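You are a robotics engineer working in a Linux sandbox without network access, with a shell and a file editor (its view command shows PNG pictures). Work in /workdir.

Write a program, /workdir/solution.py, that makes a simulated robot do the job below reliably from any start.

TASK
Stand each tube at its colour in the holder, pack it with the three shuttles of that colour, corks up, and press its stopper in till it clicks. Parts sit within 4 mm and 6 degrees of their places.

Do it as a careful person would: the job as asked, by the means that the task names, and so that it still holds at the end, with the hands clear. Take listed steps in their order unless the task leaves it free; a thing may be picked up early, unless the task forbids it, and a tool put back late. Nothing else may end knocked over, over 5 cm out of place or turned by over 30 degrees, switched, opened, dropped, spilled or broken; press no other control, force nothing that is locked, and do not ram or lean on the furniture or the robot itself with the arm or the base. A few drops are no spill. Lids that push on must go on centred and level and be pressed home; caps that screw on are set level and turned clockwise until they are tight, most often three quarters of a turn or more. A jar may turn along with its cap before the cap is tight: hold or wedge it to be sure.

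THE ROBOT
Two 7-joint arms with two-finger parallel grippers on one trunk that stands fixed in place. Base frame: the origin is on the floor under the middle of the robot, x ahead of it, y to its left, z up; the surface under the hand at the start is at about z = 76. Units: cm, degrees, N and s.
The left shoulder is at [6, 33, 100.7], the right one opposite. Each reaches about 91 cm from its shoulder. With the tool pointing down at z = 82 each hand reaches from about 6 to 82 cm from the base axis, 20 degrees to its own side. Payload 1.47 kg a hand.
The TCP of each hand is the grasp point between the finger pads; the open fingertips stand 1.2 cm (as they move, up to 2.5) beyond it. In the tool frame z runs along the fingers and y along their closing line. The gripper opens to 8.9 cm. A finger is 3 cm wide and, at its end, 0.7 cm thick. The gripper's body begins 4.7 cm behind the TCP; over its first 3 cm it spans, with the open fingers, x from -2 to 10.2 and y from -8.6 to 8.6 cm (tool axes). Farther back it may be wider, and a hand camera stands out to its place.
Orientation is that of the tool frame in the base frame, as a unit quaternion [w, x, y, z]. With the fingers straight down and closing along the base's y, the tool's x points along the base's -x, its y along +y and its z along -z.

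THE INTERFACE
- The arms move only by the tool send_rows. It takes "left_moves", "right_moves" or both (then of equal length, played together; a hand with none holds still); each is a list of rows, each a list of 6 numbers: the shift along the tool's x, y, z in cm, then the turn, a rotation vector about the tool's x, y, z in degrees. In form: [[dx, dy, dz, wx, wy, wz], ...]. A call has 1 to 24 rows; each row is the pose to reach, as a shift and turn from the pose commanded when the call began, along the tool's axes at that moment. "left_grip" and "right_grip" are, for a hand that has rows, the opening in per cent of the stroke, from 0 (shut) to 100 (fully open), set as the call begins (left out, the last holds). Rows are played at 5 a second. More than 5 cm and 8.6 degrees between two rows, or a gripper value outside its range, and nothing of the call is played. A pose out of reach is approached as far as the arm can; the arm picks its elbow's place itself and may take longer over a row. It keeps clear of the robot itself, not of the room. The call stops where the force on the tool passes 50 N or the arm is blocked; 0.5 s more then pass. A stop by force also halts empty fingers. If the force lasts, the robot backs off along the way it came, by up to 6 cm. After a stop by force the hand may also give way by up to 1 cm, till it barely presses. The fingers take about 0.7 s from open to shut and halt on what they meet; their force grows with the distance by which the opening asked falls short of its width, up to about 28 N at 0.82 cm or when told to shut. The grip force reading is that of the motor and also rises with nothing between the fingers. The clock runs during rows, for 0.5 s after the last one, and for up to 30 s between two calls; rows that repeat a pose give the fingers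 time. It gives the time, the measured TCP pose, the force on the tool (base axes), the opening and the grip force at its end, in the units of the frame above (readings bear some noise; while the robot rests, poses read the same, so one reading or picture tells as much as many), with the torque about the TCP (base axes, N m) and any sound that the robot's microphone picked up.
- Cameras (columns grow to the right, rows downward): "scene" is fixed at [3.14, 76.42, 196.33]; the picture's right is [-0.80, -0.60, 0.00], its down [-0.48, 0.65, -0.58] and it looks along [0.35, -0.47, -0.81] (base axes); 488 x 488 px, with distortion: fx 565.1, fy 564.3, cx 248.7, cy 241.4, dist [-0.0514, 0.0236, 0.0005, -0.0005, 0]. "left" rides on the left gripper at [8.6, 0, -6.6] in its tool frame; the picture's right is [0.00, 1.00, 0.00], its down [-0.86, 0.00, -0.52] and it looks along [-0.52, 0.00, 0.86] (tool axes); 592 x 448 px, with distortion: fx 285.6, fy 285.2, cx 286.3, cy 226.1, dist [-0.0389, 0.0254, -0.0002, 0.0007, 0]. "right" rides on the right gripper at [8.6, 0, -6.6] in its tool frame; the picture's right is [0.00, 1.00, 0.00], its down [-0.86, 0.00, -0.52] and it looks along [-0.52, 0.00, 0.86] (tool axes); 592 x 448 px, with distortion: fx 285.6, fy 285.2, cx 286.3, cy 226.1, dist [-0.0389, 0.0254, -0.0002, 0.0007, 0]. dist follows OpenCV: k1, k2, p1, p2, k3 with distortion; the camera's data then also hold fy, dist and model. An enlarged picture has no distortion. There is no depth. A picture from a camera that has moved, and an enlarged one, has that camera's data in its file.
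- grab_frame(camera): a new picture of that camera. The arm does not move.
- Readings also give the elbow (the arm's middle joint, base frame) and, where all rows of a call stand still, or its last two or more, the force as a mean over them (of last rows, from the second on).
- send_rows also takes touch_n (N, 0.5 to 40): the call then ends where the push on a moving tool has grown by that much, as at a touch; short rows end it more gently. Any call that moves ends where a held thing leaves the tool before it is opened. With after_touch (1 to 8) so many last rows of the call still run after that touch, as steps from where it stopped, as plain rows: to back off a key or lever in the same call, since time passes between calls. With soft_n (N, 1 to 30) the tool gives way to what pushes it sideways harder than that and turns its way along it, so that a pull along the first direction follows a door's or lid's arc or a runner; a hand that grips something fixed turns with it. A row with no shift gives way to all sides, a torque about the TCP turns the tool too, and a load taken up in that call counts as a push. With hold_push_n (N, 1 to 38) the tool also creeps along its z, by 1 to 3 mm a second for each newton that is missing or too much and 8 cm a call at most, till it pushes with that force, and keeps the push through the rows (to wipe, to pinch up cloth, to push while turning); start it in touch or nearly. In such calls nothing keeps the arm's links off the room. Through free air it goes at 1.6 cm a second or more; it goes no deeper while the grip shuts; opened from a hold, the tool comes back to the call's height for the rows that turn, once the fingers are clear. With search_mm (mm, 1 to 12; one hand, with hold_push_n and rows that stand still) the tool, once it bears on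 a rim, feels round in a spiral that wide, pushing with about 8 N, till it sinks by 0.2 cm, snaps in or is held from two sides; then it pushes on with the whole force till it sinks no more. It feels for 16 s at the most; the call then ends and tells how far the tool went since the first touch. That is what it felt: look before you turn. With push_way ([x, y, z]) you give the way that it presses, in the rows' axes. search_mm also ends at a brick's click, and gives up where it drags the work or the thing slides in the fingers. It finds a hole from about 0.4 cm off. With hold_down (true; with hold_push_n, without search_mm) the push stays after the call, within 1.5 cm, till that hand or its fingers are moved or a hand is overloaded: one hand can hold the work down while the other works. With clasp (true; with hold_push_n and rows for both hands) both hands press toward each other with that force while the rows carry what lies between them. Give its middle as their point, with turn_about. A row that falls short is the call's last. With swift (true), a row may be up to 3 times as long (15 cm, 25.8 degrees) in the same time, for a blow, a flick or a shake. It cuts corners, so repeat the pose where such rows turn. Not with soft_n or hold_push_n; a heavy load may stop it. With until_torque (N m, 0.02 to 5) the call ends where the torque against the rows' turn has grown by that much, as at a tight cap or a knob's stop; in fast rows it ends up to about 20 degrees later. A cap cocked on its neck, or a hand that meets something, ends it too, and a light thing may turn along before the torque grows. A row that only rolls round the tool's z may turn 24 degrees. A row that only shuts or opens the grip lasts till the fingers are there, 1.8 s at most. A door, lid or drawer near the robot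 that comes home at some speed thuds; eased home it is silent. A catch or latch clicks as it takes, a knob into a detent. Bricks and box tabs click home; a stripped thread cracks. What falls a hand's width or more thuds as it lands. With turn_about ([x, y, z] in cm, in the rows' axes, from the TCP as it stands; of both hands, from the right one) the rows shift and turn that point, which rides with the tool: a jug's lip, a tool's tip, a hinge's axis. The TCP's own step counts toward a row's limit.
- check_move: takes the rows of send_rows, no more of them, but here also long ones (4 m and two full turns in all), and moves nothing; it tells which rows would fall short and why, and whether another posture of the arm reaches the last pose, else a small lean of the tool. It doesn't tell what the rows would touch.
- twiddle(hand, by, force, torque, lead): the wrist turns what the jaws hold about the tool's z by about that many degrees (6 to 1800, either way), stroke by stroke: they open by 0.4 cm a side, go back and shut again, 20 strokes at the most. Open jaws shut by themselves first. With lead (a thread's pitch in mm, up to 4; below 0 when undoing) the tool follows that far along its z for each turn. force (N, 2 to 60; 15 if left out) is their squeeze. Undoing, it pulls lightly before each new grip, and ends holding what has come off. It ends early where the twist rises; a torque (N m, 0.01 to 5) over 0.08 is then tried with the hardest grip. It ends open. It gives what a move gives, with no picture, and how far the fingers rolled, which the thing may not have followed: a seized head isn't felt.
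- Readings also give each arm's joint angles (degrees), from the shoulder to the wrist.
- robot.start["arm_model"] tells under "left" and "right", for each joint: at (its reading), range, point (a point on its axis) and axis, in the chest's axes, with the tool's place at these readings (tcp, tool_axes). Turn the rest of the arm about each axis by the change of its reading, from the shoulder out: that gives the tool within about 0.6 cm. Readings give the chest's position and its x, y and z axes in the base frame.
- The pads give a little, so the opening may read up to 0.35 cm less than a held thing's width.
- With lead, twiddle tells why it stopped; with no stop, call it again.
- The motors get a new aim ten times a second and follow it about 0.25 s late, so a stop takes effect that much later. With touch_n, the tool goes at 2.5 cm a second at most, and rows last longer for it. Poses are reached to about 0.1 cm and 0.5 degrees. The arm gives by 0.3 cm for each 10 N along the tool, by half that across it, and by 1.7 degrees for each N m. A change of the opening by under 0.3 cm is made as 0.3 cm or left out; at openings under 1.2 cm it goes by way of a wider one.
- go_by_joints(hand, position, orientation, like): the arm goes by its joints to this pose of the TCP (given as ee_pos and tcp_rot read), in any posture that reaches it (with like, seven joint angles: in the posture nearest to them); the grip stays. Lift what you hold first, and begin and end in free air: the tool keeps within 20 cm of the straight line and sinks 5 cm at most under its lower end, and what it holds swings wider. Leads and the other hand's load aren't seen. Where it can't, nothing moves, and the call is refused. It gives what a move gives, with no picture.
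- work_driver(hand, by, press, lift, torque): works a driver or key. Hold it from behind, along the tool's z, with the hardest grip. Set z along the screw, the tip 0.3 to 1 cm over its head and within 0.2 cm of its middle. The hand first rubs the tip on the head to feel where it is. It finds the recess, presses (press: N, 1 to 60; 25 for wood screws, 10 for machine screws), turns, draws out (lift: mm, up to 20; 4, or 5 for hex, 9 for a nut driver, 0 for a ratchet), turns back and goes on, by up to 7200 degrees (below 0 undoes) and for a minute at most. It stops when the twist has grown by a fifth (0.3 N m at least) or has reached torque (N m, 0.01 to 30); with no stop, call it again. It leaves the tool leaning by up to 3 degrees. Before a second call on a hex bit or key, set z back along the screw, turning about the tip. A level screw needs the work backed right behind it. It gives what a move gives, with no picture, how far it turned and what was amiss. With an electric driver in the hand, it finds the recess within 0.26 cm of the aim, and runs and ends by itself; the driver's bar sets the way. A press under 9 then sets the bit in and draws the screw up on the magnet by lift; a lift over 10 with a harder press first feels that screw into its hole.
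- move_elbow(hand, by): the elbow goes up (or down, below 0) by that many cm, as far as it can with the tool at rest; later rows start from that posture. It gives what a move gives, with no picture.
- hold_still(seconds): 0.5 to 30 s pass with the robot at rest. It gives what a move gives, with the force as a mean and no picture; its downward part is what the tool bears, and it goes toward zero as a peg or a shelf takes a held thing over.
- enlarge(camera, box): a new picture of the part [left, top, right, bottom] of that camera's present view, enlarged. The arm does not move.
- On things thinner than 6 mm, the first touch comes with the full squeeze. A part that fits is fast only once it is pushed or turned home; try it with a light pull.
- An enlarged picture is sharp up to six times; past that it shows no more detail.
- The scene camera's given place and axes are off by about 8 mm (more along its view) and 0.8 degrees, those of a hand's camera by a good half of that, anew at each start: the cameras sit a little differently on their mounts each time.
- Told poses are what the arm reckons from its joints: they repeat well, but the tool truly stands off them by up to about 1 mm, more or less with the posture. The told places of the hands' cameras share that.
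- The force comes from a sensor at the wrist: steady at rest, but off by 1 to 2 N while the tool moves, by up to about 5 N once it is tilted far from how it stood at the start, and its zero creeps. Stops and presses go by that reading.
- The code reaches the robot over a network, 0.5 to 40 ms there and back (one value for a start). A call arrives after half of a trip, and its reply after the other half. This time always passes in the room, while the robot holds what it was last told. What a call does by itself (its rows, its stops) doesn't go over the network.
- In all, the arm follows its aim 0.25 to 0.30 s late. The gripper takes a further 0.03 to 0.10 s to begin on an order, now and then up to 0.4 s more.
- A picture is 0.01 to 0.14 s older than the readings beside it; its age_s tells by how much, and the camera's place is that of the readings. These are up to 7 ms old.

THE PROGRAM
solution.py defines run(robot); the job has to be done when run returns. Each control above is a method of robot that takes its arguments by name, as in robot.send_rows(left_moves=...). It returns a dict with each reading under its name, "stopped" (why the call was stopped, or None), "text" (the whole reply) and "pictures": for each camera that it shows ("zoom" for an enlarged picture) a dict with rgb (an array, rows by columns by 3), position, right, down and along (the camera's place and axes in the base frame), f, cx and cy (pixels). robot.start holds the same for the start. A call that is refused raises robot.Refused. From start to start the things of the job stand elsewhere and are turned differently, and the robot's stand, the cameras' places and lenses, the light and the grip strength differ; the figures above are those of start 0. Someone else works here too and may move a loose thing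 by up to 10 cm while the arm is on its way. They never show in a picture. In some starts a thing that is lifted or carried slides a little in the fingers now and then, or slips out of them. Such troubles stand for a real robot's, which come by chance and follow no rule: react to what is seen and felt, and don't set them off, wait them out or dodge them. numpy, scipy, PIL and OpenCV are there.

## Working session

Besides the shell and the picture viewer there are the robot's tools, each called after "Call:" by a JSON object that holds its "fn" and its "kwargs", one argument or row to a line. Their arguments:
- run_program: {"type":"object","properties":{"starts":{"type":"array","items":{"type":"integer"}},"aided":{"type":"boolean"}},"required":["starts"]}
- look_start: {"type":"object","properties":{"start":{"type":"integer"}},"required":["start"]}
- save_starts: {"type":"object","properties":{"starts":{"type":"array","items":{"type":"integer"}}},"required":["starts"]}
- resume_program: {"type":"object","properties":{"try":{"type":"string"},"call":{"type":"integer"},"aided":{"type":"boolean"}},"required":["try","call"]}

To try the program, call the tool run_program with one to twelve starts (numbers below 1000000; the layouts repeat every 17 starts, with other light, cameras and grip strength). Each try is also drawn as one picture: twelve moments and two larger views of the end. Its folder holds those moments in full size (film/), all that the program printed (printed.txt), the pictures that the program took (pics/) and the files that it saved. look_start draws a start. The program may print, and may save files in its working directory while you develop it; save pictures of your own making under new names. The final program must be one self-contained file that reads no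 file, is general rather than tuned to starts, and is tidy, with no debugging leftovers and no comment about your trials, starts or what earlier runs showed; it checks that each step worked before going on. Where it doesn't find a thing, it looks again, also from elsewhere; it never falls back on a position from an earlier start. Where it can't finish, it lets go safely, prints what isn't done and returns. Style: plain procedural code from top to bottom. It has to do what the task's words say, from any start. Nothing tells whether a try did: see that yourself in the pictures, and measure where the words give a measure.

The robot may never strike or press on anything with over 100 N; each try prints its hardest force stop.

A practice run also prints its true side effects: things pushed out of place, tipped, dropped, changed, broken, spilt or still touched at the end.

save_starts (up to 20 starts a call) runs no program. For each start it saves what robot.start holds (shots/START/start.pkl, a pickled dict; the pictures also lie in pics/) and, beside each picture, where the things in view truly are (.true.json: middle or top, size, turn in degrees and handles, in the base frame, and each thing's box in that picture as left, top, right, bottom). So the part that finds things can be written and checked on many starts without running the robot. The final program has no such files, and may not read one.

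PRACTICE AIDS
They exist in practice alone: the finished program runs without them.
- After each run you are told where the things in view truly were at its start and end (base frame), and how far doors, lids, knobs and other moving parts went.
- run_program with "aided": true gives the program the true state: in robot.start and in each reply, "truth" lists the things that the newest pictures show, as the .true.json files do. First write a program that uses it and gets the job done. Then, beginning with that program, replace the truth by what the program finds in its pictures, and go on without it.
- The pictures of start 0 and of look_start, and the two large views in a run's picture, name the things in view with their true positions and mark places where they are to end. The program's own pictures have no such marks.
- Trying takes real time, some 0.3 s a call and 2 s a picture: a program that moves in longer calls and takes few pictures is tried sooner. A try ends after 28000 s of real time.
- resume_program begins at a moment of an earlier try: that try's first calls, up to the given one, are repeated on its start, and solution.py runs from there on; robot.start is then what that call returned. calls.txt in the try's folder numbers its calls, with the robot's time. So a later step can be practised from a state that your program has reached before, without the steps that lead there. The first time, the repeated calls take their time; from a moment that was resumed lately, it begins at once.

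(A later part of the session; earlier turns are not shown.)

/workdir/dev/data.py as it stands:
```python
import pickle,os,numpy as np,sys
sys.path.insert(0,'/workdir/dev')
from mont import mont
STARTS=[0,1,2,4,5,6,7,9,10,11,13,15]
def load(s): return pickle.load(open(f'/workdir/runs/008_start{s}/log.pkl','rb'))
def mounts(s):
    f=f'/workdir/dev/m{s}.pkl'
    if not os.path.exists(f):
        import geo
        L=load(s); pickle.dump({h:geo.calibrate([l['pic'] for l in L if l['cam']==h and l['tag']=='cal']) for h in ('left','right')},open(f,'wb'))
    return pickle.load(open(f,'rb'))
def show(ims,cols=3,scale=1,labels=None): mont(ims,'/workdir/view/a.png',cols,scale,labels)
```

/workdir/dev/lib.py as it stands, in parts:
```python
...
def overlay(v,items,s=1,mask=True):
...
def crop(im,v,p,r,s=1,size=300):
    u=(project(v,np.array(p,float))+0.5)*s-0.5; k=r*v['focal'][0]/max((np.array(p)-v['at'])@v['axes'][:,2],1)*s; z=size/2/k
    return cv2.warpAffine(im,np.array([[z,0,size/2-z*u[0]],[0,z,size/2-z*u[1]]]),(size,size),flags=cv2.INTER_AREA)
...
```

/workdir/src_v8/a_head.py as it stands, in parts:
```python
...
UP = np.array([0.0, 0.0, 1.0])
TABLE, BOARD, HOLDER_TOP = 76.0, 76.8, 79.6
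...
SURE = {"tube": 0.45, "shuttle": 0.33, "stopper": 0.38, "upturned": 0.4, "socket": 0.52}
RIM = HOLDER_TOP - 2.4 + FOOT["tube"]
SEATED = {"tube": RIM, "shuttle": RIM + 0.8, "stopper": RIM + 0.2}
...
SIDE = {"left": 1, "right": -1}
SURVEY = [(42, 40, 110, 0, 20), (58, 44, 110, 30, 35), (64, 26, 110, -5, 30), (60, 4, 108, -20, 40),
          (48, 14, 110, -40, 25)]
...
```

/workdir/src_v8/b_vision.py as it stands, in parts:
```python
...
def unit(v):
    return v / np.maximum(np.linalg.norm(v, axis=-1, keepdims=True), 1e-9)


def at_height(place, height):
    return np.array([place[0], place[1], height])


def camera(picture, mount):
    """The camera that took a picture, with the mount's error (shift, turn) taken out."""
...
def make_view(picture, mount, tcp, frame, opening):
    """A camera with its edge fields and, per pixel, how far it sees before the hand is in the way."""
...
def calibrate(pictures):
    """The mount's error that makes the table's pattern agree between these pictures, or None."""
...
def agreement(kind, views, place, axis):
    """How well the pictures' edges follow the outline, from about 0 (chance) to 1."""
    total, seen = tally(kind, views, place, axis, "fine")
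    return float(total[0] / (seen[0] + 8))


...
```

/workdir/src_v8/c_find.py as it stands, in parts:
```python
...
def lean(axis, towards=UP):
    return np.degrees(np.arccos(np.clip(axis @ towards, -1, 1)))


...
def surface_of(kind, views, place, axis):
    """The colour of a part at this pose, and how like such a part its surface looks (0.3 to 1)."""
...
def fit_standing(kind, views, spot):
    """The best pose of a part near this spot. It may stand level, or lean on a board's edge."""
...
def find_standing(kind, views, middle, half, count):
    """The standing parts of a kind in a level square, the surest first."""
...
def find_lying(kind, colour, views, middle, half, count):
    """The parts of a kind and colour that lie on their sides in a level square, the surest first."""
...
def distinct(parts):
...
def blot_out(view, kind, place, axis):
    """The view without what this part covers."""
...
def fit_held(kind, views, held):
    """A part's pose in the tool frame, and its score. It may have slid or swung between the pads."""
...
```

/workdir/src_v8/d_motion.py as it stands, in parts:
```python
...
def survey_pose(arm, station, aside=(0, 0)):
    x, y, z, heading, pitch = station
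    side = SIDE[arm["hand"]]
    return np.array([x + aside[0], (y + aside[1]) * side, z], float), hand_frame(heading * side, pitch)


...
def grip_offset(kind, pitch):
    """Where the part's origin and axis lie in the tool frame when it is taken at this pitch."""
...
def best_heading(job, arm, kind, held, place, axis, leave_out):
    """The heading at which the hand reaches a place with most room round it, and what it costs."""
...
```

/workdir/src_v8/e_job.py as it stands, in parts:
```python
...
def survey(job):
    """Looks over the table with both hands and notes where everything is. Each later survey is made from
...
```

View /workdir/view/s221.png

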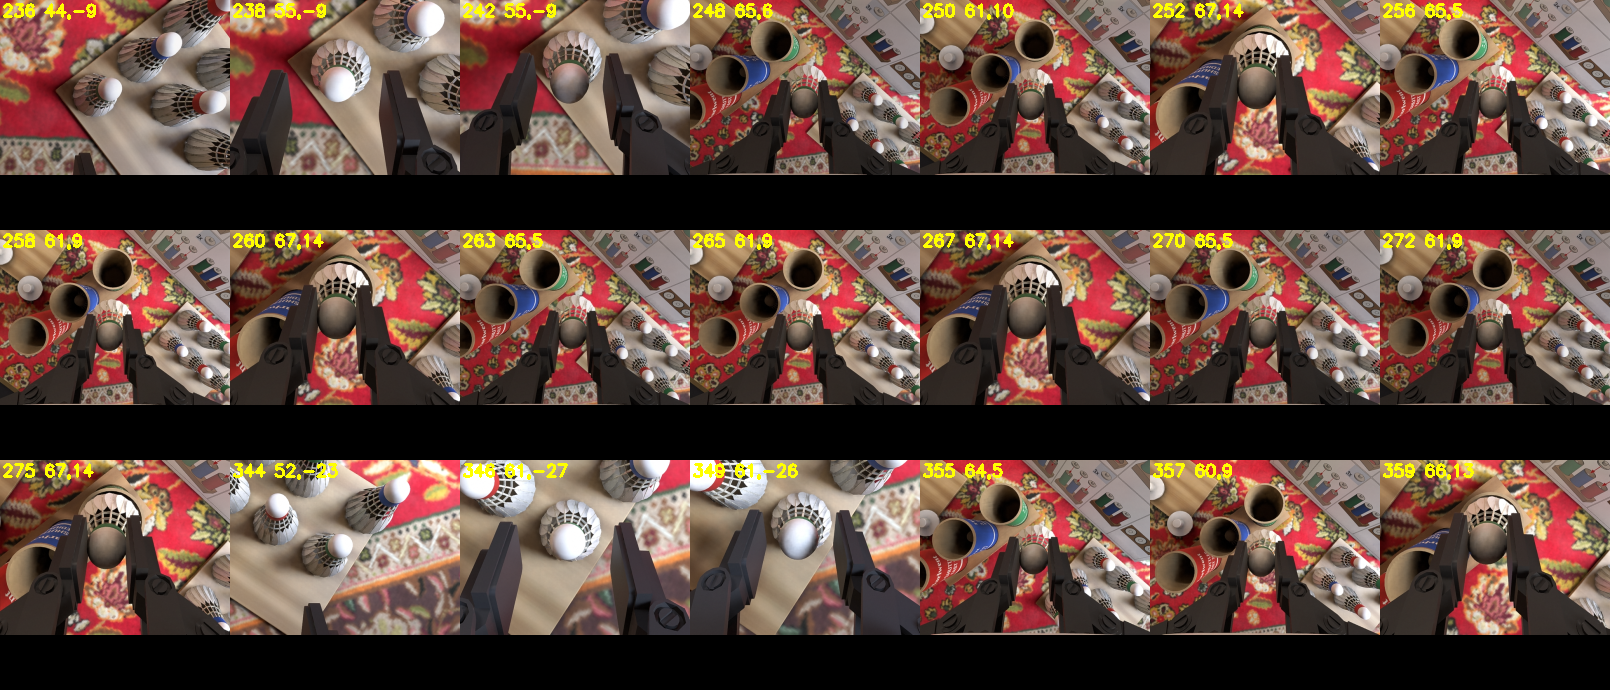

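View /workdir/view/s222b.png

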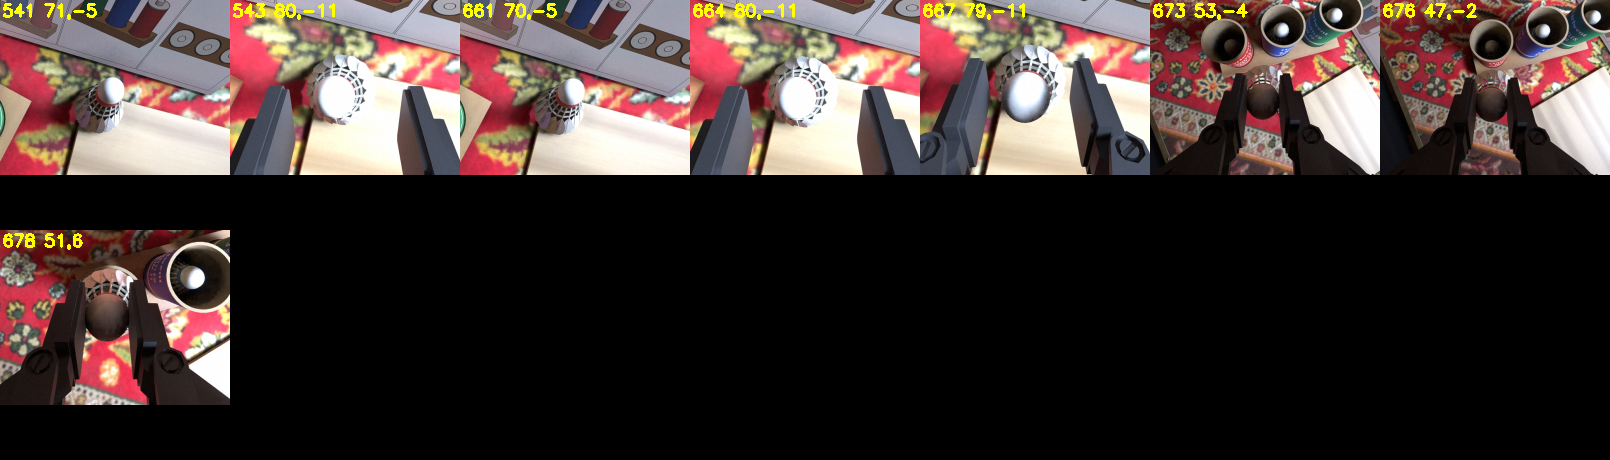

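View /workdir/view/s222a.png

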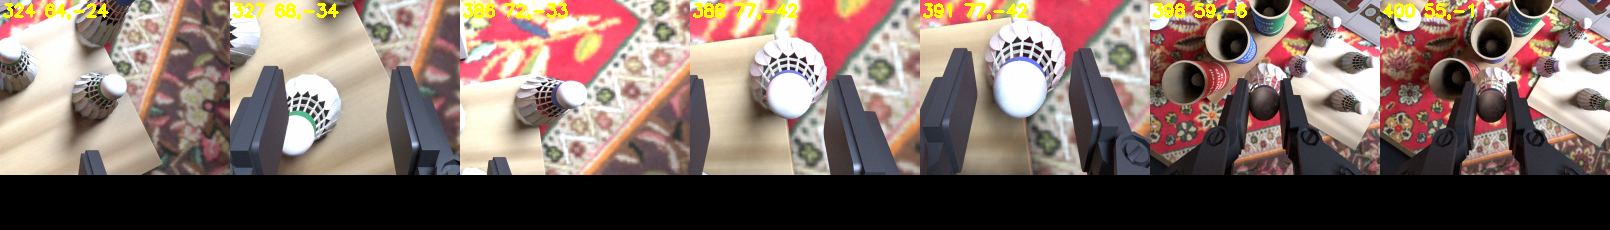

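```bash
cd /workdir; sed -n 214,256p src/c_find.py; grep -n "def camera" -A22 src/b_vision.py; grep -n "def make_view" -A28 src/b_vision.py; cat dev/lib.py | head -40; ls runs/039_start221/pics | head -60 | tr '\n' ' '; cat runs/039_start221/pics/004_left.json
```

```text
def from_hand(view):
    """The view in the tool's frame."""
    return dict(view, at=view["frame"].T @ (view["at"] - view["tcp"]), axes=view["frame"].T @ view["axes"])


def fit_held(kind, views, held):
    """A part's pose in the tool frame, and its score. It may have slid or swung between the pads."""
    views, (place, axis), (head, body) = [from_hand(view) for view in views], held, PIECES[kind]
    own = np.column_stack([np.cross([0, 1, 0], axis), [0, 1, 0], axis])

    def likelier(piece, stayed, moved):
        gain = evidence(piece, views, *moved)[0] - evidence(piece, views, *stayed)[0]
        return moved if gain > 3 * len(views) ** 0.5 else stayed

    spread = (0.15, 0.15, 0.1, 0.1, 0.1, 1)
    places = place + box_points((-0.75, -0.15, -0.9), (0.75, 0.15, 0.45), 0.15) @ own.T
    place, axis = likelier(head, refine(head, views, place, axis, spread, 0.2, own),
                           best_fit(head, views, places, axis, spread, own))
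    spread = (0.01, 0.01, 0.01, 1, 1, 1)
    axes = fan(axis, *{"tube": (12, 0.5), "shuttle": (30, 1), "stopper": (21, 3)}[kind])
    axes = axes[abs(axes[:, 1]) < (0.27 if kind == "shuttle" else 0.02)]
    place, axis = likelier(body, refine(body, views, place, axis, spread, 0.15, own),
                           best_fit(body, views, place, axes, spread, own, 6))
    return (place, axis), min(agreement(head, views, place, axis), agreement(kind, views, place, axis))


def count_corks(views, mouth):
    """How many shuttles a tube holds; 0 if none shows. The top one's depth is told by its cork's outline
    and by where two views agree on its cork and ribs."""
    spots, details, scores = box_points((-2.1, -2.1, 0), (2.1, 2.1, 0), 0.08), [], []
    spots = spots[np.linalg.norm(spots, axis=1) < 2.1]
    spots[:, 2] = np.interp(np.linalg.norm(spots, axis=1), [1.4, 1.5, 3.02], [0, -2, -7.25])
    for view in views:
        grey = np.log(view["rgb"].astype(np.float32).mean(2) + 4)
        details.append(np.subtract(*(cv2.GaussianBlur(grey, (0, 0), view["focal"][0] / n) for n in (300, 50))))
    for cork in (at_height(mouth, height) for height in CORKS):
        alike = np.corrcoef([sample(detail, project(view, cork + spots)) for detail, view in zip(details, views)])
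        scores.append(alike[0, 1] + agreement("cork", views, fit_level("cork", views, cork, 0.48), UP))
    return 1 + int(np.argmax(scores)) if max(scores) > 0.6 else 0
13:def camera(picture, mount):
14-    """The camera that took a picture, with the mount's error (shift, turn) taken out."""
15-    u, _, vt = np.linalg.svd(np.column_stack([picture["right"], picture["down"], picture["along"]]))
16-    axes = u @ vt
17-    return dict(
18-        at=np.array(picture["position"]) + axes @ mount[:3],
19-        axes=axes @ Rotation.from_rotvec(mount[3:]).as_matrix(),
20-        focal=np.array([picture["f"], picture.get("fy", picture["f"])], float),
21-        middle=np.array([picture["cx"], picture["cy"]], float),
22-        dist=np.array(picture.get("dist", np.zeros(5)), float),
23-        rgb=picture["rgb"])
24-
25-
26-def project(view, points):
27-    q = (points - view["at"]) @ view["axes"]
28-    depth = np.maximum(q[..., 2], 1e-3)
29-    x, y = np.clip(q[..., 0] / depth, -3, 3), np.clip(q[..., 1] / depth, -3, 3)
30-    k1, k2, p1, p2, k3 = view["dist"]
31-    r = x * x + y * y
32-    near = np.minimum(r, 2.5)
33-    gain = 1 + near * (k1 + near * (k2 + near * k3))
34-    u = x * gain + 2 * p1 * x * y + p2 * (r + 2 * x * x)
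35-    v = y * gain + 2 * p2 * x * y + p1 * (r + 2 * y * y)
81:def make_view(picture, mount, tcp, frame, opening):
82-    """A camera with its edge fields and, per pixel, how far it sees before the hand is in the way."""
83-    view = dict(camera(picture, mount), tcp=tcp, frame=frame)
84-    sees = np.full(view["rgb"].shape[:2], 200, np.float32)
85-    slices = []
86-    for low, high in finger_boxes(opening) + [((-2, -5, -5.5), (3, 5, -4.5))]:
87-        for z in np.linspace(low[2], high[2], 7)[:-1]:
88-            points = tcp + box_points((*low[:2], z), (*high[:2], z + (high[2] - low[2]) / 6), 1.5) @ frame.T
89-            slices.append((np.linalg.norm(points - view["at"], axis=1).min(), project(view, points)))
90-    for distance, pixels in sorted(slices, key=lambda piece: -piece[0]):
91-        cv2.fillConvexPoly(sees, cv2.convexHull(np.round(pixels).astype(np.int32)), float(distance + 0.4))
92-    margin = 2 * int(view["focal"][0] / 110) + 1
93-    view["sees"] = cv2.erode(sees, np.ones((margin, margin)), borderValue=0)
94-    view["edges"] = edge_field(view["rgb"], 1.0)
95-    blurred = edge_field(view["rgb"], view["focal"][0] / 150)
96-    for name, field in (("fine", view["edges"]), ("coarse", blurred)):
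97-        view[name] = field[..., :2] / (field[..., 2:] + 1)
98-    return view
99-
100-
101-def in_sight(view, points, pixels):
102-    return sample(view["sees"], pixels) > np.linalg.norm(points - view["at"], axis=-1)
103-
104-
105-def calibrate(pictures):
106-    """The mount's error that makes the table's pattern agree between these pictures, or None."""
107-    sift, spots = cv2.SIFT_create(1500, contrastThreshold=0.02), []
108-    for picture in pictures:
109-        view = camera(picture, np.zeros(6))
import sys,time
from data import *
for f in sorted(x[:-3] for x in os.listdir('/workdir/src') if x[0] in 'abcdefgh' and x.endswith('.py')):
    if os.path.exists(f'/workdir/src/{f}.py'): exec(compile(open(f'/workdir/src/{f}.py').read(),f+'.py','exec'))
np.set_printoptions(precision=2,suppress=True,linewidth=200)
def tool(now,h):
    w,x,y,z=now[h+'_tcp_rot']; return np.array(now[h+'_ee_pos']),Rotation.from_quat([x,y,z,w]).as_matrix(),now[h+'_opening']
def V(l,X): return make_view(l['pic'],X[l['cam']],*tool(l['now'],l['cam']))
def overlay(v,items,s=1,mask=True):
    im=cv2.resize((255*(v['rgb']/255.)**0.8).astype(np.uint8),None,fx=s,fy=s,interpolation=cv2.INTER_CUBIC)
    if mask:
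        e=cv2.resize(np.float32(v['sees']>100),None,fx=s,fy=s,interpolation=cv2.INTER_NEAREST); im[cv2.Canny((e*255).astype(np.uint8),50,100)>0]=(0,255,255)
    for it in items:
        kind,p,a=it[:3]
        P,T,W=outline(kind,v,np.array(p,float)[None],np.array(a,float)[None],1)
        for u,w in zip(project(v,P[0]),W[0]):
            if w>0: cv2.circle(im,tuple(np.round(((u+0.5)*s-0.5)*16).astype(int)),14,it[3] if len(it)>3 else (0,255,0),-1,cv2.LINE_AA,4)
    return im
def crop(im,v,p,r,s=1,size=300):
    u=(project(v,np.array(p,float))+0.5)*s-0.5; k=r*v['focal'][0]/max((np.array(p)-v['at'])@v['axes'][:,2],1)*s; z=size/2/k
    return cv2.warpAffine(im,np.array([[z,0,size/2-z*u[0]],[0,z,size/2-z*u[1]]]),(size,size),flags=cv2.INTER_AREA)
OFFS={'tube':7.6,'shuttle':3.05,'stopper':-0.1}
def kind_of(t):
    n=t['name']; return 'holder' if 'holder' in n else 'stopper' if 'stopper' in n else 'shuttle' if 'shuttle' in n and 'band' in n else 'tube' if 'short' in n else None
def truths(now,kind):
    if kind=='socket':
        H=[t for t in now['truth'] if kind_of(t)=='holder'][0]; ax=np.array([np.cos(np.radians(H['yaw'])),np.sin(np.radians(H['yaw'])),0])
        return [dict(name=c,p=np.array([*H['centre'][:2],79.6])+k*9.5*ax,tilt=0,centre=np.array([*H['centre'][:2],79.6])+k*9.5*ax) for c,k in (('green',-1),('blue',0),('red',1))]
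    return [dict(t,p=np.array(t['centre'])+UP*OFFS[kind]) for t in now['truth'] if kind_of(t)==kind]
def alltruth(L):
    T=[]
    for l in L:
        for t in l['now']['truth']:
            if not any(t['name']==u['name'] and np.allclose(t['centre'],u['centre'],atol=0.5) for u in T): T.append(t)
    return dict(truth=T)
000_left.json 000_left.png 000_right.json 000_right.png 000_scene.json 000_scene.png 005_left.json 005_left.png 010_right.json 010_right.png 021_left.json 021_left.png 024_left.json 024_left.png 027_left.json 027_left.png 031_left.json 031_left.png 033_left.json 033_left.png 039_right.json 039_right.png 042_right.json 042_right.png 046_right.json 046_right.png 049_right.json 049_right.png 052_right.json 052_right.png 057_zoom.json 057_zoom.png 059_zoom.json 059_zoom.png 063_zoom.json 063_zoom.png 071_zoom.json 071_zoom.png 074_zoom.json 074_zoom.png 077_zoom.json 077_zoom.png 084_zoom.json 084_zoom.png 091_zoom.json 091_zoom.png 093_zoom.json 093_zoom.png 097_zoom.json 097_zoom.png 105_zoom.json 105_zoom.png 108_zoom.json 108_zoom.png 110_zoom.json 110_zoom.png 117_zoom.json 117_zoom.png 124_zoom.json 124_zoom.png cat: runs/039_start221/pics/004_left.json: No such file or directory
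```

```bash
cd /workdir/dev; cat > fin.py <<'E'
from lib import *
import glob,json
class Fin:
    def __init__(s,d):
        s.d=f'/workdir/runs/{d}/pics'; s.f={int(os.path.basename(f).split('_')[0]):f for f in glob.glob(s.d+'/*.json') if not os.path.basename(f).startswith('000')}
        s.lens={}; s.X={}
        for h in SIDE:
            ns=sorted(n for n,f in s.f.items() if f.endswith(h+'.json'))
            c=camera(s.pic(ns[0]),np.zeros(6)); t,R=survey_pose(dict(hand=h),SURVEY[0]); s.lens[h]=(R.T@(c['at']-t),R.T@c['axes'])
            s.X[h]=calibrate([s.pic(n) for n in ns[1:6]])
    def pic(s,n):
        q=json.load(open(s.f[n])); q['rgb']=np.ascontiguousarray(cv2.imread(s.f[n][:-5]+'.png')[...,::-1]); return q
    def view(s,n,h,opening):
        p=s.pic(n); R=camera(p,np.zeros(6))['axes']@s.lens[h][1].T
        return make_view(p,s.X[h],p['position']-R@s.lens[h][0],R,opening)
E
cat > t70.py <<'E'
from fin import *
r=Fin('039_start221'); ims=[]
v=r.view(242,'right',4.45); pitch=np.degrees(np.arccos(-v['frame'][2,2])); print(pitch)
held=grip_offset('shuttle',pitch)
for a,b,c in ((248,250,252),(256,258,260),(263,265,267),(270,272,275)):
    vs=[r.view(n,'right',2.55) for n in (a,b)]; v=r.view(c,'right',2.55)
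    held,sc=fit_held('shuttle',vs,held); h2,sc2=fit_held('shuttle',[v],held)
    foot=lambda h:h[0]-7.4*h[1]
    print(held,round(sc,2),'|',h2,round(sc2,2),(v['frame']@(foot(h2)-foot(held))))
    for w,h in ((vs[1],held),(v,held),(v,h2)):
        p=w['tcp']+w['frame']@h[0]; ax=w['frame']@h[1]
        ims.append(crop(overlay(w,[('shuttle',p,ax)],2,False),w,p-3.5*ax,4.2,2,380))
cv2.imwrite('/workdir/view/t70.png',np.vstack([np.hstack(ims[i::3]) for i in range(3)])[...,::-1])
E
python3 t70.py
```

```text
28.049157396702245
(array([-0.75,  0.1 ,  1.82]), array([ 0.47, -0.01, -0.88])) 0.57 | (array([-0.76,  0.11,  1.81]), array([ 0.44, -0.04, -0.9 ])) 0.55 [ 0.28 -0.05  0.01]
(array([-0.75,  0.11,  1.81]), array([ 0.47, -0.01, -0.88])) 0.58 | (array([-0.75,  0.11,  1.8 ]), array([ 0.47, -0.01, -0.88])) 0.5 [-0.   -0.01  0.01]
(array([-0.74,  0.11,  1.81]), array([ 0.47, -0.01, -0.88])) 0.58 | (array([-0.75,  0.11,  1.8 ]), array([ 0.45, -0.04, -0.89])) 0.59 [ 0.28 -0.07  0.01]
(array([-0.74,  0.11,  1.81]), array([ 0.47, -0.01, -0.88])) 0.6 | (array([-0.75,  0.11,  1.8 ]), array([ 0.44, -0.03, -0.9 ])) 0.54 [ 0.28 -0.02  0.01]
```

View /workdir/view/t70.png

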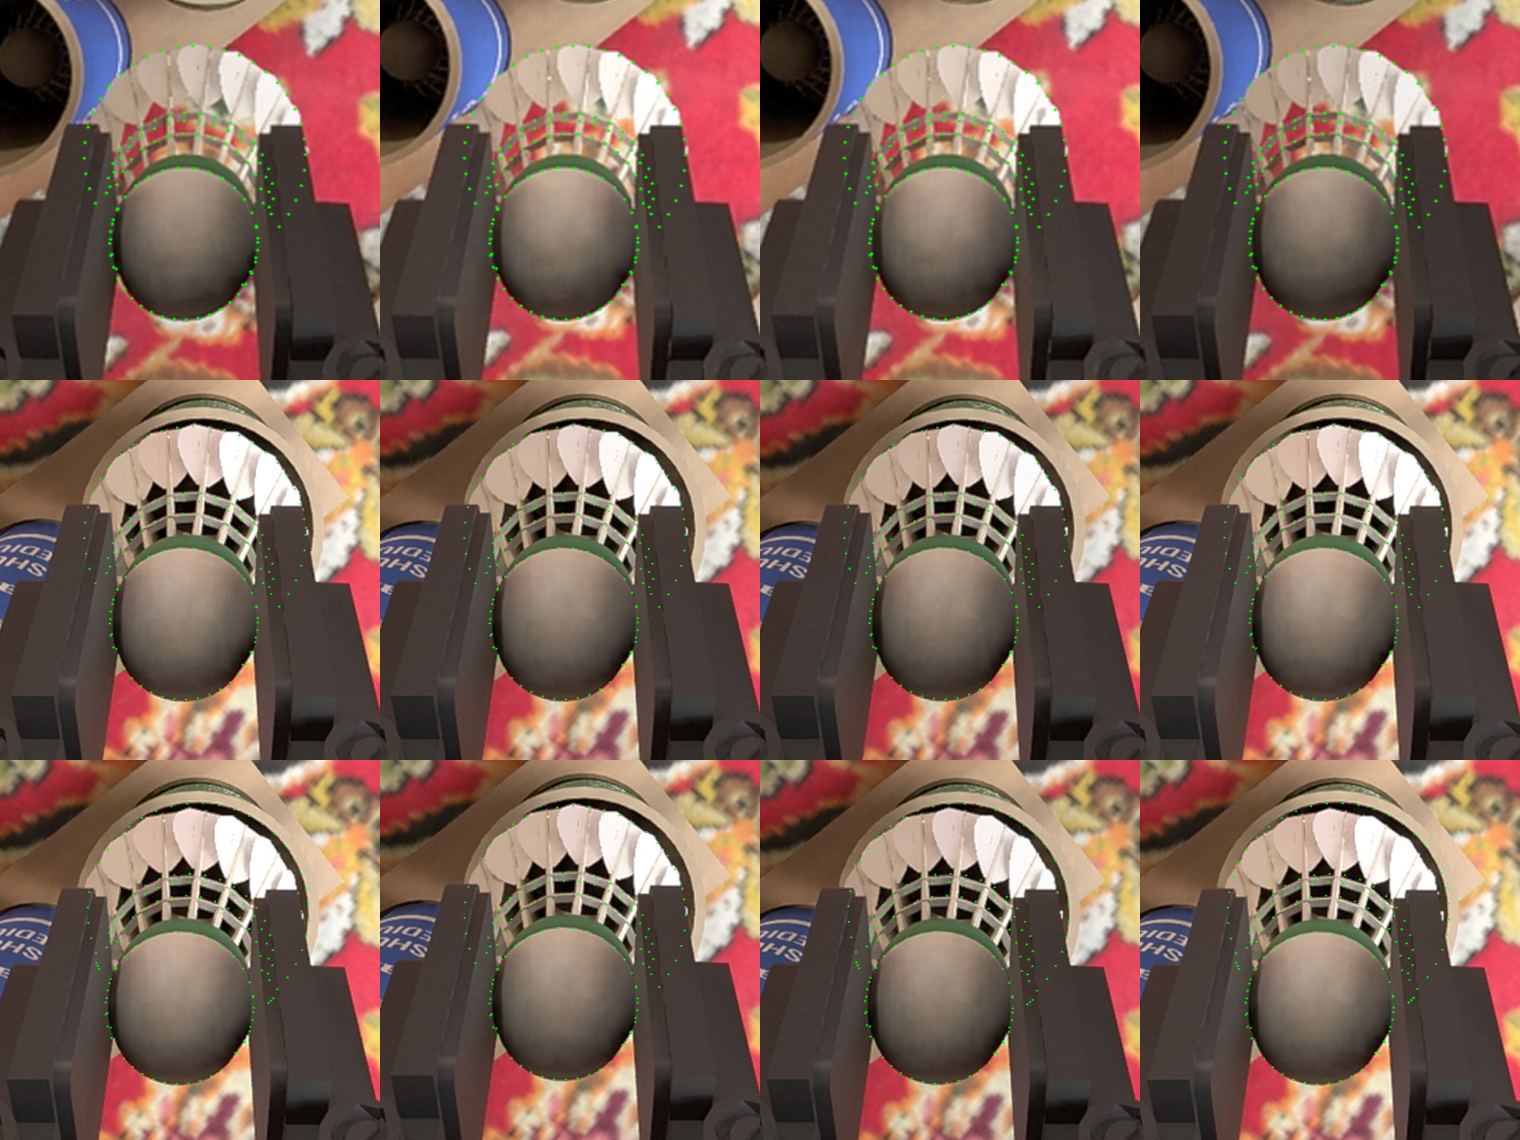

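```bash
cd /workdir/dev; cat > t71.py <<'E'
from fin import *
r=Fin('039_start222'); ims=[]
print(sorted(n for n in r.f if 540<n<665))
spot=np.array([74.9,-13.1,83.8])
for a,b in ((541,543),(661,664)):
    vs=[r.view(n,'right',4.45) for n in (a,b)]
    for dx in (0,0.4,-0.4):
        sp=spot+[dx,0,0]
        f=distinct(find_standing('shuttle',vs,sp,1.5,2)+[fit_standing('shuttle',vs,sp)])[0]
        print(a,f['place'],f['axis'],round(f['score'],2),f['colour'],agreement('shuttle',vs,f['place'],f['axis']),surface_of('shuttle',vs,f['place'],f['axis']))
    for w in vs: ims.append(crop(overlay(w,[('shuttle',f['place'],f['axis'])],2,False),w,f['place']-3.5*f['axis'],5,2,380))
cv2.imwrite('/workdir/view/t70.png',np.hstack(ims)[...,::-1])
ns=sorted(n for n in r.f if 544<n<660)
for grp in (ns[:14],ns[14:]):
    vs=[r.view(n,'left' if r.f[n].endswith('left.json') else 'right',1.35) for n in grp]
    for f in find_standing('shuttle',vs,np.array([62,5,BOARD+7.4]),np.array([28,64]),16): print('S',f['place'],f['axis'],round(f['score'],2),f['colour'],flush=True)
    for p in [(49.8,3.6),(68.5,-.2),(59,1.7)]: vs=[blot_out(v,'tube',np.r_[p,RIM],UP) for v in vs]
    for f in find_lying('shuttle','red',vs,np.array([54,10]),np.array([38,75]),14): print('L',f['place'],f['axis'],round(f['score'],2),f['colour'],flush=True)
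    print()
E
time python3 t71.py; grep -n "def judge" -B32 -A12 ../src/c_find.py ../src/b_vision.py | cut -d- -f3- | head -80
```

```text
[541, 543, 554, 558, 561, 564, 566, 571, 575, 579, 582, 585, 588, 590, 593, 596, 606, 610, 613, 616, 619, 623, 627, 632, 635, 638, 641, 643, 648, 652, 661, 664]
541 [ 74.93 -13.19  83.91] [0.17 0.18 0.97] 0.45 red 0.4476615798246115 ('red', 1.0)
541 [ 74.93 -13.19  83.91] [0.17 0.18 0.97] 0.45 red 0.44745144190634495 ('red', 1.0)
541 [ 74.93 -13.19  83.91] [0.17 0.18 0.97] 0.45 red 0.44742793595677827 ('red', 1.0)
661 [ 74.9  -13.25  83.7 ] [0.18 0.18 0.97] 0.41 red 0.41490483951367935 ('red', 1.0)
661 [ 74.9  -13.25  83.69] [0.18 0.18 0.97] 0.41 red 0.41293012599972073 ('red', 1.0)
661 [ 74.88 -13.19  83.98] [0.17 0.18 0.97] 0.39 red 0.3937909903943866 ('red', 1.0)
S [ 74.97 -13.17  83.98] [0.21 0.18 0.96] 0.35 red

S [ 75.18 -13.27  83.51] [0.21 0.14 0.97] 0.37 red

    out = np.cos(t) * first + np.sin(t) * second
    strip = np.linspace(low, high, 5)
    points = place + strip[:, :1, None] * axis + strip[:, 1:, None] * out
    normals = unit((high[0] - low[0]) * out + (low[1] - high[1]) * axis)
    sums = np.zeros(5)
    for view in views:
        sight = view["at"] - points
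        weight = np.maximum((unit(sight) * normals).sum(-1) - 0.15, 0) / np.linalg.norm(sight, axis=-1)
        sums += (weight * view["focal"][0] * looks(view, points)).sum((1, 2))
    return sums[:4] / (sums[4] + 1e-6)


def surface_of(kind, views, place, axis):
    """The colour of a part at this pose, and how like such a part its surface looks (0.3 to 1)."""
    if kind == "tube":
        tint = shares(views, place, axis, (-5, 3.5), (-1, 3.5))
        surface = 1 - shares(views, place, axis, (0, 3.42), (0, 3.28))[:3].sum()
    elif kind == "shuttle":
        tint = shares(views, place, axis, (-0.75, 1.28), (-0.25, 1.28))
        surface = shares(views, place, axis, (0.7, 1.07), (1.2, 0.4))[3]
        if lean(axis) > 45:
            surface = (surface + shares(views, place, axis, (-6.5, 2.9), (-4, 2.2))[3]) / 2
    elif kind == "socket":
        tint = shares(views, place, axis, (-2.4, 2.5), (-2.4, 0.5))
        surface = 2 * tint[:3].max()
    else:
        tint = np.zeros(4)
        surface = shares(views, place, axis, (0, 3.2), (0, 1.0))[3]
    second, first = np.sort(tint[:3])[1:]
    return COLOURS[tint[:3].argmax()] if first > max(0.15, 2 * second) else None, min(1.0, 0.3 + surface)


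../src/c_find.py:75:def judge(kind, views, place, axis):
    """A part at this pose, with its colour and a score from its outline and its surface together."""
    colour, likeness = surface_of(kind, views, place, axis)
    return dict(kind=kind, place=place, axis=axis, colour=colour, score=agreement(kind, views, place, axis) * likeness)


def best_fit(kind, views, places, axes, spread, frame=np.eye(3), tries=3):
    """Tries these poses, fits the few best that differ, and gives the fit that the edges bear out best."""
    places, axes = (v.reshape(-1, 3) for v in np.broadcast_arrays(places, axes))
    scores, fits = evidence(kind, views, places, axes, "coarse"), []
    for _ in range(min(tries, len(scores))):
        i = scores.argmax()
        fits.append(refine(kind, views, places[i], axes[i], spread, 0.15, frame))
real	1m29.809s
user	1m29.498s
sys	0m3.311s
```

View /workdir/view/t70.png

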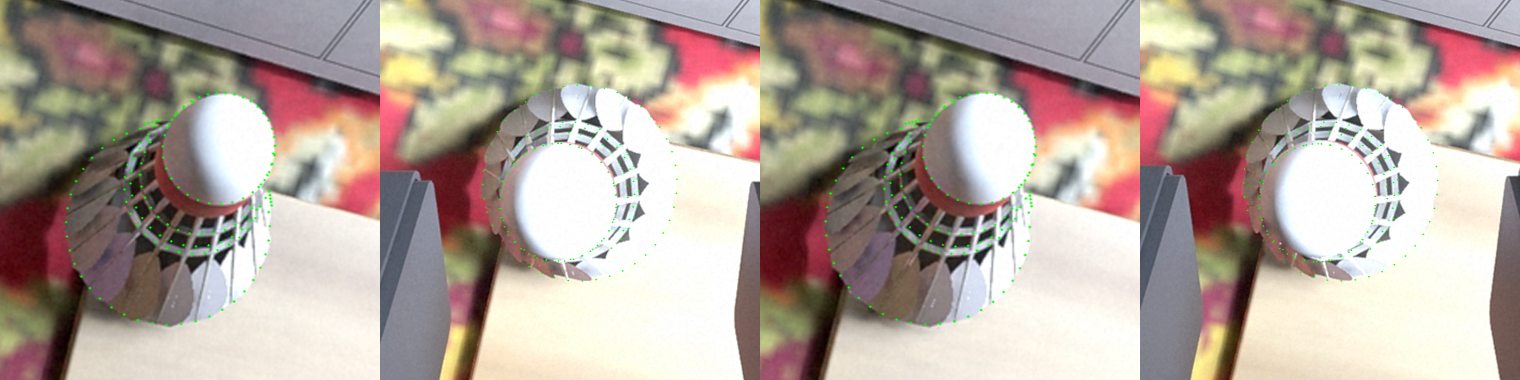

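```bash
cd /workdir/dev; cat > t72.py <<'E'
from lib import *
socks={'red':np.array([49.8,3.6,79.6]),'green':np.array([68.5,-.2,79.6]),'blue':np.array([59,1.7,79.6])}
tubes=[dict(kind='tube',place=at_height(p,RIM),axis=UP,colour=c,score=1) for c,p in socks.items()]
arms=[dict(hand=h) for h in SIDE]
for pl,ax in (([74.97,-13.17,83.98],[.21,.18,.96]),([75.18,-13.27,83.51],[.21,.14,.97]),([74.93,-13.19,83.91],[.17,.18,.97]),([74.97,-13.17,83.98],[.26,.22,.94]),([74.97,-13.17,83.98],[.3,.25,.92])):
    part=dict(kind='shuttle',place=np.array(pl),axis=unit(np.array(ax)),colour='red',score=.4)
    job=dict(arms=arms,sockets=socks,parts=tubes+[part])
    print(ax,round(float(lean(part['axis'])),1))
    for arm in arms:
        print(' ',arm['hand'],[(p,round(best_heading(job,arm,'shuttle',grip_offset('shuttle',p),part['place'],part['axis'],part)[0],1),round(best_heading(job,arm,'shuttle',grip_offset('shuttle',p),at_height(socks['red'],SEATED['shuttle']),UP,tubes[0])[0],1)) for p in (18,23,28,33,38,43,48,53,58,63)])
E
python3 t72.py | sed 's/np.float64//g'
```

```text
[0.21, 0.18, 0.96] 16.1
  left [(18, inf, 0.0), (23, inf, 0.0), (28, inf, 0.0), (33, inf, (0.6)), (38, inf, 0.8), (43, inf, (1.1)), (48, inf, (2.9)), (53, (2.7), (4.4)), (58, (1.8), (5.8)), (63, (3.0), (6.8))]
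  right [(18, inf, 0.0), (23, inf, 0.0), (28, inf, 0.0), (33, (2.1), (0.5)), (38, (0.4), 0.8), (43, 0.0, (0.9)), (48, 0.4, (2.5)), (53, 0.4, (3.9)), (58, (0.8), (5.1)), (63, (1.6), (6.0))]
[0.21, 0.14, 0.97] 14.6
  left [(18, inf, 0.0), (23, inf, 0.0), (28, inf, 0.0), (33, inf, (0.6)), (38, inf, 0.8), (43, inf, (1.1)), (48, inf, (2.9)), (53, (3.2), (4.4)), (58, (2.1), (5.8)), (63, (2.9), (6.8))]
  right [(18, inf, 0.0), (23, inf, 0.0), (28, inf, 0.0), (33, (2.0), (0.5)), (38, (0.3), 0.8), (43, 0.0, (0.9)), (48, 0.4, (2.5)), (53, (0.6), (3.9)), (58, (1.0), (5.1)), (63, (1.9), (6.0))]
[0.17, 0.18, 0.97] 14.3
  left [(18, inf, 0.0), (23, inf, 0.0), (28, inf, 0.0), (33, inf, (0.6)), (38, inf, 0.8), (43, inf, (1.1)), (48, (3.4), (2.9)), (53, (2.3), (4.4)), (58, (2.6), (5.8)), (63, (2.6), (6.8))]
  right [(18, inf, 0.0), (23, inf, 0.0), (28, inf, 0.0), (33, (1.3), (0.5)), (38, 0.0, 0.8), (43, 0.0, (0.9)), (48, 0.4, (2.5)), (53, 0.4, (3.9)), (58, (1.3), (5.1)), (63, (2.2), (6.0))]
[0.26, 0.22, 0.94] 19.9
  left [(18, inf, 0.0), (23, inf, 0.0), (28, inf, 0.0), (33, inf, (0.6)), (38, inf, 0.8), (43, inf, (1.1)), (48, inf, (2.9)), (53, (3.3), (4.4)), (58, (2.4), (5.8)), (63, (3.2), (6.8))]
  right [(18, inf, 0.0), (23, inf, 0.0), (28, inf, 0.0), (33, inf, (0.5)), (38, (1.6), 0.8), (43, 0.0, (0.9)), (48, 0.0, (2.5)), (53, 0.4, (3.9)), (58, 0.4, (5.1)), (63, (1.1), (6.0))]
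[0.3, 0.25, 0.92] 23.0
  left [(18, inf, 0.0), (23, inf, 0.0), (28, inf, 0.0), (33, inf, (0.6)), (38, inf, 0.8), (43, inf, (1.1)), (48, inf, (2.9)), (53, (4.3), (4.4)), (58, (3.0), (5.8)), (63, (3.5), (6.8))]
  right [(18, inf, 0.0), (23, inf, 0.0), (28, inf, 0.0), (33, inf, (0.5)), (38, (2.5), 0.8), (43, (0.8), (0.9)), (48, 0.0, (2.5)), (53, (0.2), (3.9)), (58, 0.4, (5.1)), (63, (0.4), (6.0))]
```

```bash
cd /workdir/dev; cat > t73.py <<'E'
from fin import *
import lib
r=Fin('039_start222')
socks={'red':np.array([49.8,3.6,79.6]),'green':np.array([68.5,-.2,79.6]),'blue':np.array([59,1.7,79.6])}
lo,hi=int(sys.argv[1]),int(sys.argv[2])
ns=[n for n in sorted(r.f) if lo<=n<=hi and 'zoom' not in r.f[n]]; it=iter(ns); print(ns)
def tp(arm):
    p=r.pic(next(it)); h=arm['hand']; R=camera(p,np.zeros(6))['axes']@r.lens[h][1].T
    return p,p['position']-R@r.lens[h][0],R,1.35
lib.take_picture=tp; lib.glide=lambda *a,**k:None; lib.park=lambda a:None
stood={c:dict(kind='tube',place=at_height(p,RIM),axis=UP,colour=c,score=1) for c,p in socks.items()}
job=dict(arms=[dict(hand=h,mount=r.X[h]) for h in SIDE],surveys=1,sockets=socks,parts=[],misses=[],pushes=[],spare=[],stood=stood,packed=eval(sys.argv[3]),closed=set())
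lib.survey(job)
for p in job['parts']: print(p['kind'],p['colour'],p['place'],p['axis'],round(p['score'],2))
for n in (541,543,661,664): print(n,r.pic(n)['position'],r.pic(n)['along'])
E
(python3 t73.py 328 385 "dict(red=2,green=1,blue=1)" > /tmp/a.txt 2>&1 &  python3 t73.py 544 597 "dict(red=2,green=3,blue=3)" > /tmp/b.txt 2>&1; wait); cat /tmp/a.txt /tmp/b.txt
```

```text
[337, 340, 343, 347, 349, 352, 356, 360, 363, 366, 370, 372, 378, 381]
tube red [49.8  3.6 92.4] [0. 0. 1.] 1
tube green [68.5 -0.2 92.4] [0. 0. 1.] 1
tube blue [59.   1.7 92.4] [0. 0. 1.] 1
shuttle blue [ 73.46 -38.69  83.5 ] [ 0.06 -0.27  0.96] 0.43
shuttle green [ 62.3  -27.48  84.02] [-0.  0.  1.] 0.37
shuttle blue [ 63.65 -13.31  84.02] [-0.  0.  1.] 0.34
shuttle red [ 75.28 -13.26  83.43] [0.22 0.15 0.96] 0.34
shuttle green [ 71.94 -24.4   84.2 ] [0. 0. 1.] 0.34
stopper None [50.64 50.72 77.83] [0. 0. 1.] 0.68
stopper None [54.62 37.57 77.83] [0. 0. 1.] 0.62
stopper None [53.6  25.42 77.83] [0. 0. 1.] 0.51
541 [70.69, -5.4, 108.91] [-0.1055, -0.1281, -0.9861]
543 [79.89, -10.78, 100.97] [-0.1039, -0.1281, -0.9863]
661 [70.45, -5.43, 108.97] [-0.1017, -0.1145, -0.9883]
664 [79.81, -10.88, 101.15] [-0.0958, -0.1121, -0.989]
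[554, 558, 561, 564, 566, 571, 575, 579, 582, 585, 588, 590, 593, 596]
tube red [49.8  3.6 92.4] [0. 0. 1.] 1
tube green [68.5 -0.2 92.4] [0. 0. 1.] 1
tube blue [59.   1.7 92.4] [0. 0. 1.] 1
shuttle red [ 74.97 -13.17  83.98] [0.21 0.18 0.96] 0.35
stopper None [50.63 50.8  77.65] [ 0.06 -0.05  1.  ] 0.71
stopper None [54.6  37.6  77.82] [0. 0. 1.] 0.63
stopper None [53.6  25.41 77.84] [0. 0. 1.] 0.52
541 [70.69, -5.4, 108.91] [-0.1055, -0.1281, -0.9861]
543 [79.89, -10.78, 100.97] [-0.1039, -0.1281, -0.9863]
661 [70.45, -5.43, 108.97] [-0.1017, -0.1145, -0.9883]
664 [79.81, -10.88, 101.15] [-0.0958, -0.1121, -0.989]
```

```bash
cd /workdir/dev; nproc; sed -n 1,40p ../src/c_find.py; grep -n "^def agreement" -B22 -A12 ../src/b_vision.py; grep -n "^def edge_field" -A14 ../src/b_vision.py; cat > t74.py <<'E'
from fin import *
import lib
s=int(sys.argv[1]); r=Fin(f'039_start{s}')
ns=[n for n in sorted(r.f) if 'zoom' not in r.f[n]][2:12]
vs=[r.view(n,'left' if r.f[n].endswith('left.json') else 'right',1.35) for n in ns]
SURE['shuttle']=0.12
F=find_standing('shuttle',vs,np.array([62,5,BOARD+7.4]),np.array([28,64]),16)
print(s,' '.join(f"{(f['colour'] or '-')[0]}{f['score']:.2f}"+(f"({f['place'][0]:.0f},{f['place'][1]:.0f})" if i>7 else '') for i,f in enumerate(F)))
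E
time (seq 220 231 | OMP_NUM_THREADS=1 xargs -P 4 -n1 python3 t74.py)
```

```text
2


# ---------------------------------------------------------------- finding the parts

def square_to(axis):
    first = unit(np.cross(axis, [0.31, 0.95, 0.07]))
    return first, np.cross(axis, first)


def fan(axis, widest, step):
    """Directions up to so many degrees off an axis, about a step apart."""
    first, second = square_to(axis)
    found = [np.array([axis], float)]
    for tilt in np.radians(np.arange(step, widest + 0.1, step)):
        t = np.linspace(0, 2 * np.pi, max(int(360 * np.sin(tilt) / step), 1), endpoint=False)[:, None]
        found.append(np.cos(tilt) * axis + np.sin(tilt) * (np.cos(t) * first + np.sin(t) * second))
    return np.concatenate(found)


def lean(axis, towards=UP):
    return np.degrees(np.arccos(np.clip(axis @ towards, -1, 1)))


def lies(part):
    return lean(part["axis"]) > 45 or part["kind"] == "upturned"


def looks(view, points):
    """Of each point in a grid: whether it shows red, green, blue or pale, and whether it shows at all."""
    pixels = project(view, points)
    rgb = (sample(view["rgb"], pixels).astype(np.float32) + 2) / 257
    hue, vivid, bright = np.moveaxis(cv2.cvtColor(rgb, cv2.COLOR_RGB2HSV), -1, 0)
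    return np.array([((hue < 12) | (hue > 335)) & (vivid > 0.42), (abs(hue - 122) < 62) & (vivid > 0.2),
                     (abs(hue - 240) < 35) & (vivid > 0.28), (vivid < 0.35) & (bright > 0.15),
                     bright > 0]) * np.float32(in_sight(view, points, pixels))


def shares(views, place, axis, low, high):
    """Of a strip of a part's surface, given by its two edges (height, radius): the shares that
    look red, green, blue and pale."""
191-
192-def across(view, points, tangents):
193-    """Pixels of outline points and twice the direction across the outline there, as (cos, sin)."""
194-    pixels = project(view, points)
195-    tx, ty = np.moveaxis(unit(project(view, points + 0.02 * tangents) - pixels), -1, 0)
196-    return pixels, np.stack([ty * ty - tx * tx, -2 * tx * ty], -1)
197-
198-
199-def tally(kind, views, places, axes, scale):
200-    """For each pose: how much of the outline follows edges in the pictures, and how much is in sight."""
201-    places, axes = np.broadcast_arrays(np.atleast_2d(places), np.atleast_2d(axes))
202-    density = 1.0 if scale == "fine" else 0.5
203-    total, seen = 0, 0
204-    for view in views:
205-        points, tangents, weights = outline(kind, view, places, axes, density)
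206-        pixels, normal = across(view, points, tangents)
207-        weights = weights * in_sight(view, points, pixels) / density
208-        total = total + (weights * (sample(view[scale], pixels) * normal).sum(-1)).sum(1)
209-        seen = seen + weights.sum(1)
210-    return total, seen
211-
212-
213:def agreement(kind, views, place, axis):
214-    """How well the pictures' edges follow the outline, from about 0 (chance) to 1."""
215-    total, seen = tally(kind, views, place, axis, "fine")
216-    return float(total[0] / (seen[0] + 8))
217-
218-
219-def evidence(kind, views, places, axes, scale="fine"):
220-    """For each pose: what speaks for it. An outline that is hidden counts neither for nor against."""
221-    total, seen = tally(kind, views, places, axes, scale)
222-    return total - 0.25 * seen
223-
224-
225-def refine(kind, views, place, axis, spread, reach=0.3, frame=np.eye(3)):
52:def edge_field(rgb, blur):
53-    """Per pixel: the edge's energy along twice its direction (two values), and in all. It is measured
54-    against the grain and against gradual shading."""
55-    gx, gy = slopes(rgb, blur)
56-    xx, yy, xy = (gx * gx).sum(2), (gy * gy).sum(2), (gx * gy).sum(2)
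57-    grain = (0.035 * cv2.GaussianBlur(rgb.astype(np.float32).mean(2), (0, 0), 4) + 1.2) ** 2 / blur ** 2
58-    shading = 2 * np.square(slopes(rgb, 6 * blur)).sum((0, 3))
59-    return np.dstack([xx - yy, 2 * xy, xx + yy]) / (grain + shading)[..., None]
60-
61-
62-def finger_reach(opening):
63-    return 1.2 + np.sqrt(5.5 ** 2 - (opening / 2 - 0.9) ** 2) - 4.2
64-
65-
66-def finger_boxes(opening):
222 r0.46 r0.42 g0.41 b0.40 g0.40 r0.36 b0.35 b0.35 r0.27(36,34) r0.27(76,67) r0.19(41,44) r0.18(83,63)
223 b0.47 g0.47 r0.45 r0.45 b0.45 g0.44 b0.42 g0.40 r0.38(68,-30) r0.21(80,62) r0.20(44,44)
221 r0.46 g0.44 b0.43 r0.42 r0.42 g0.42 b0.41 b0.41 g0.39(67,-21) -0.30(42,-39) r0.29(39,-40) r0.23(41,40) r0.17(40,12)
220 r0.59 b0.49 g0.49 g0.48 r0.46 g0.46 b0.44 r0.42 b0.40(76,-38) r0.29(37,30) r0.27(81,63) r0.25(89,-16) b0.25(88,-13)
225 g0.50 g0.49 r0.48 b0.47 r0.45 r0.43 b0.41 g0.40 b0.39(67,-37) r0.27(40,31) r0.24(37,-2) -0.14(36,-51)
226 r0.53 g0.51 b0.50 r0.50 g0.49 b0.48 r0.46 g0.41 b0.38(68,-43) r0.26(41,31) r0.25(39,-15) b0.22(78,-18) r0.21(72,62)
224 r0.53 b0.52 g0.52 b0.50 r0.47 g0.45 r0.44 g0.42 b0.40(76,-38) r0.27(88,-17)
227 g0.55 b0.52 r0.52 r0.51 g0.48 g0.48 b0.47 b0.46 r0.39(51,-44) r0.30(40,27) b0.26(78,-19) r0.23(36,-18)
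229 g0.49 r0.46 b0.46 b0.45 b0.44 r0.43 r0.43 g0.42 g0.39(71,-14) b0.26(84,2) -0.21(45,44)
230 g0.50 b0.46 g0.44 r0.43 r0.43 b0.43 r0.39 b0.38 r0.30(34,-30) r0.17(89,-2)
228 g0.52 g0.49 b0.48 r0.48 b0.47 r0.45 g0.44 b0.44 r0.42(74,-26) b0.25(83,-19) -0.20(48,-33) r0.18(81,68) r0.18(43,0)
231 g0.52 b0.49 b0.47 g0.46 r0.45 r0.45 b0.43 g0.41 r0.24(37,55) r0.24(37,-2) r0.20(40,-5)
real	2m38.675s
user	5m4.252s
sys	0m8.553s
```

```bash
cd /workdir/dev; cat > t75.py <<'E'
from fin import *
r=Fin('039_start222')
vs=[r.view(n,'right',4.45) for n in (541,543)]
for sp in ([75.28,-13.26,83.43],[75.4,-13.3,83.2],[75.5,-13.3,83.0],[75.6,-13.3,82.7],[74.7,-13.1,84.5],[74.6,-13.0,84.9]):
    sp=np.array(sp)
    f=distinct(find_standing('shuttle',vs,sp,1.5,2)+[fit_standing('shuttle',vs,sp)])[0]
    g=fit_standing('shuttle',vs,f['place'])
    print(sp,f['place'],f['axis'],round(f['score'],2),f['colour'],'| again',g['place'],g['axis'],round(g['score'],2),flush=True)
E
python3 t75.py
```

```text
[ 75.28 -13.26  83.43] [ 75.06 -13.47  83.24] [0.21 0.14 0.97] 0.32 red | again [ 75.02 -13.5   83.1 ] [0.2  0.14 0.97] 0.29
[ 75.4 -13.3  83.2] [ 75.03 -13.47  83.46] [0.23 0.07 0.97] 0.27 red | again [ 74.93 -13.21  83.83] [0.18 0.18 0.97] 0.46
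[ 75.5 -13.3  83. ] [ 75.15 -13.55  82.87] [0.26 0.07 0.96] 0.27 red | again [ 75.04 -13.48  83.2 ] [0.2  0.14 0.97] 0.32
[ 75.6 -13.3  82.7] [ 75.33 -13.42  83.02] [0.24 0.17 0.95] 0.26 None | again [ 75.05 -13.48  83.33] [0.26 0.05 0.96] 0.27
[ 74.7 -13.1  84.5] [ 74.93 -13.21  83.83] [0.18 0.18 0.97] 0.46 red | again [ 74.92 -13.18  83.93] [0.17 0.18 0.97] 0.44
[ 74.6 -13.   84.9] [ 74.83 -13.11  84.21] [0.16 0.18 0.97] 0.37 red | again [ 74.93 -13.19  83.89] [0.17 0.18 0.97] 0.46
```

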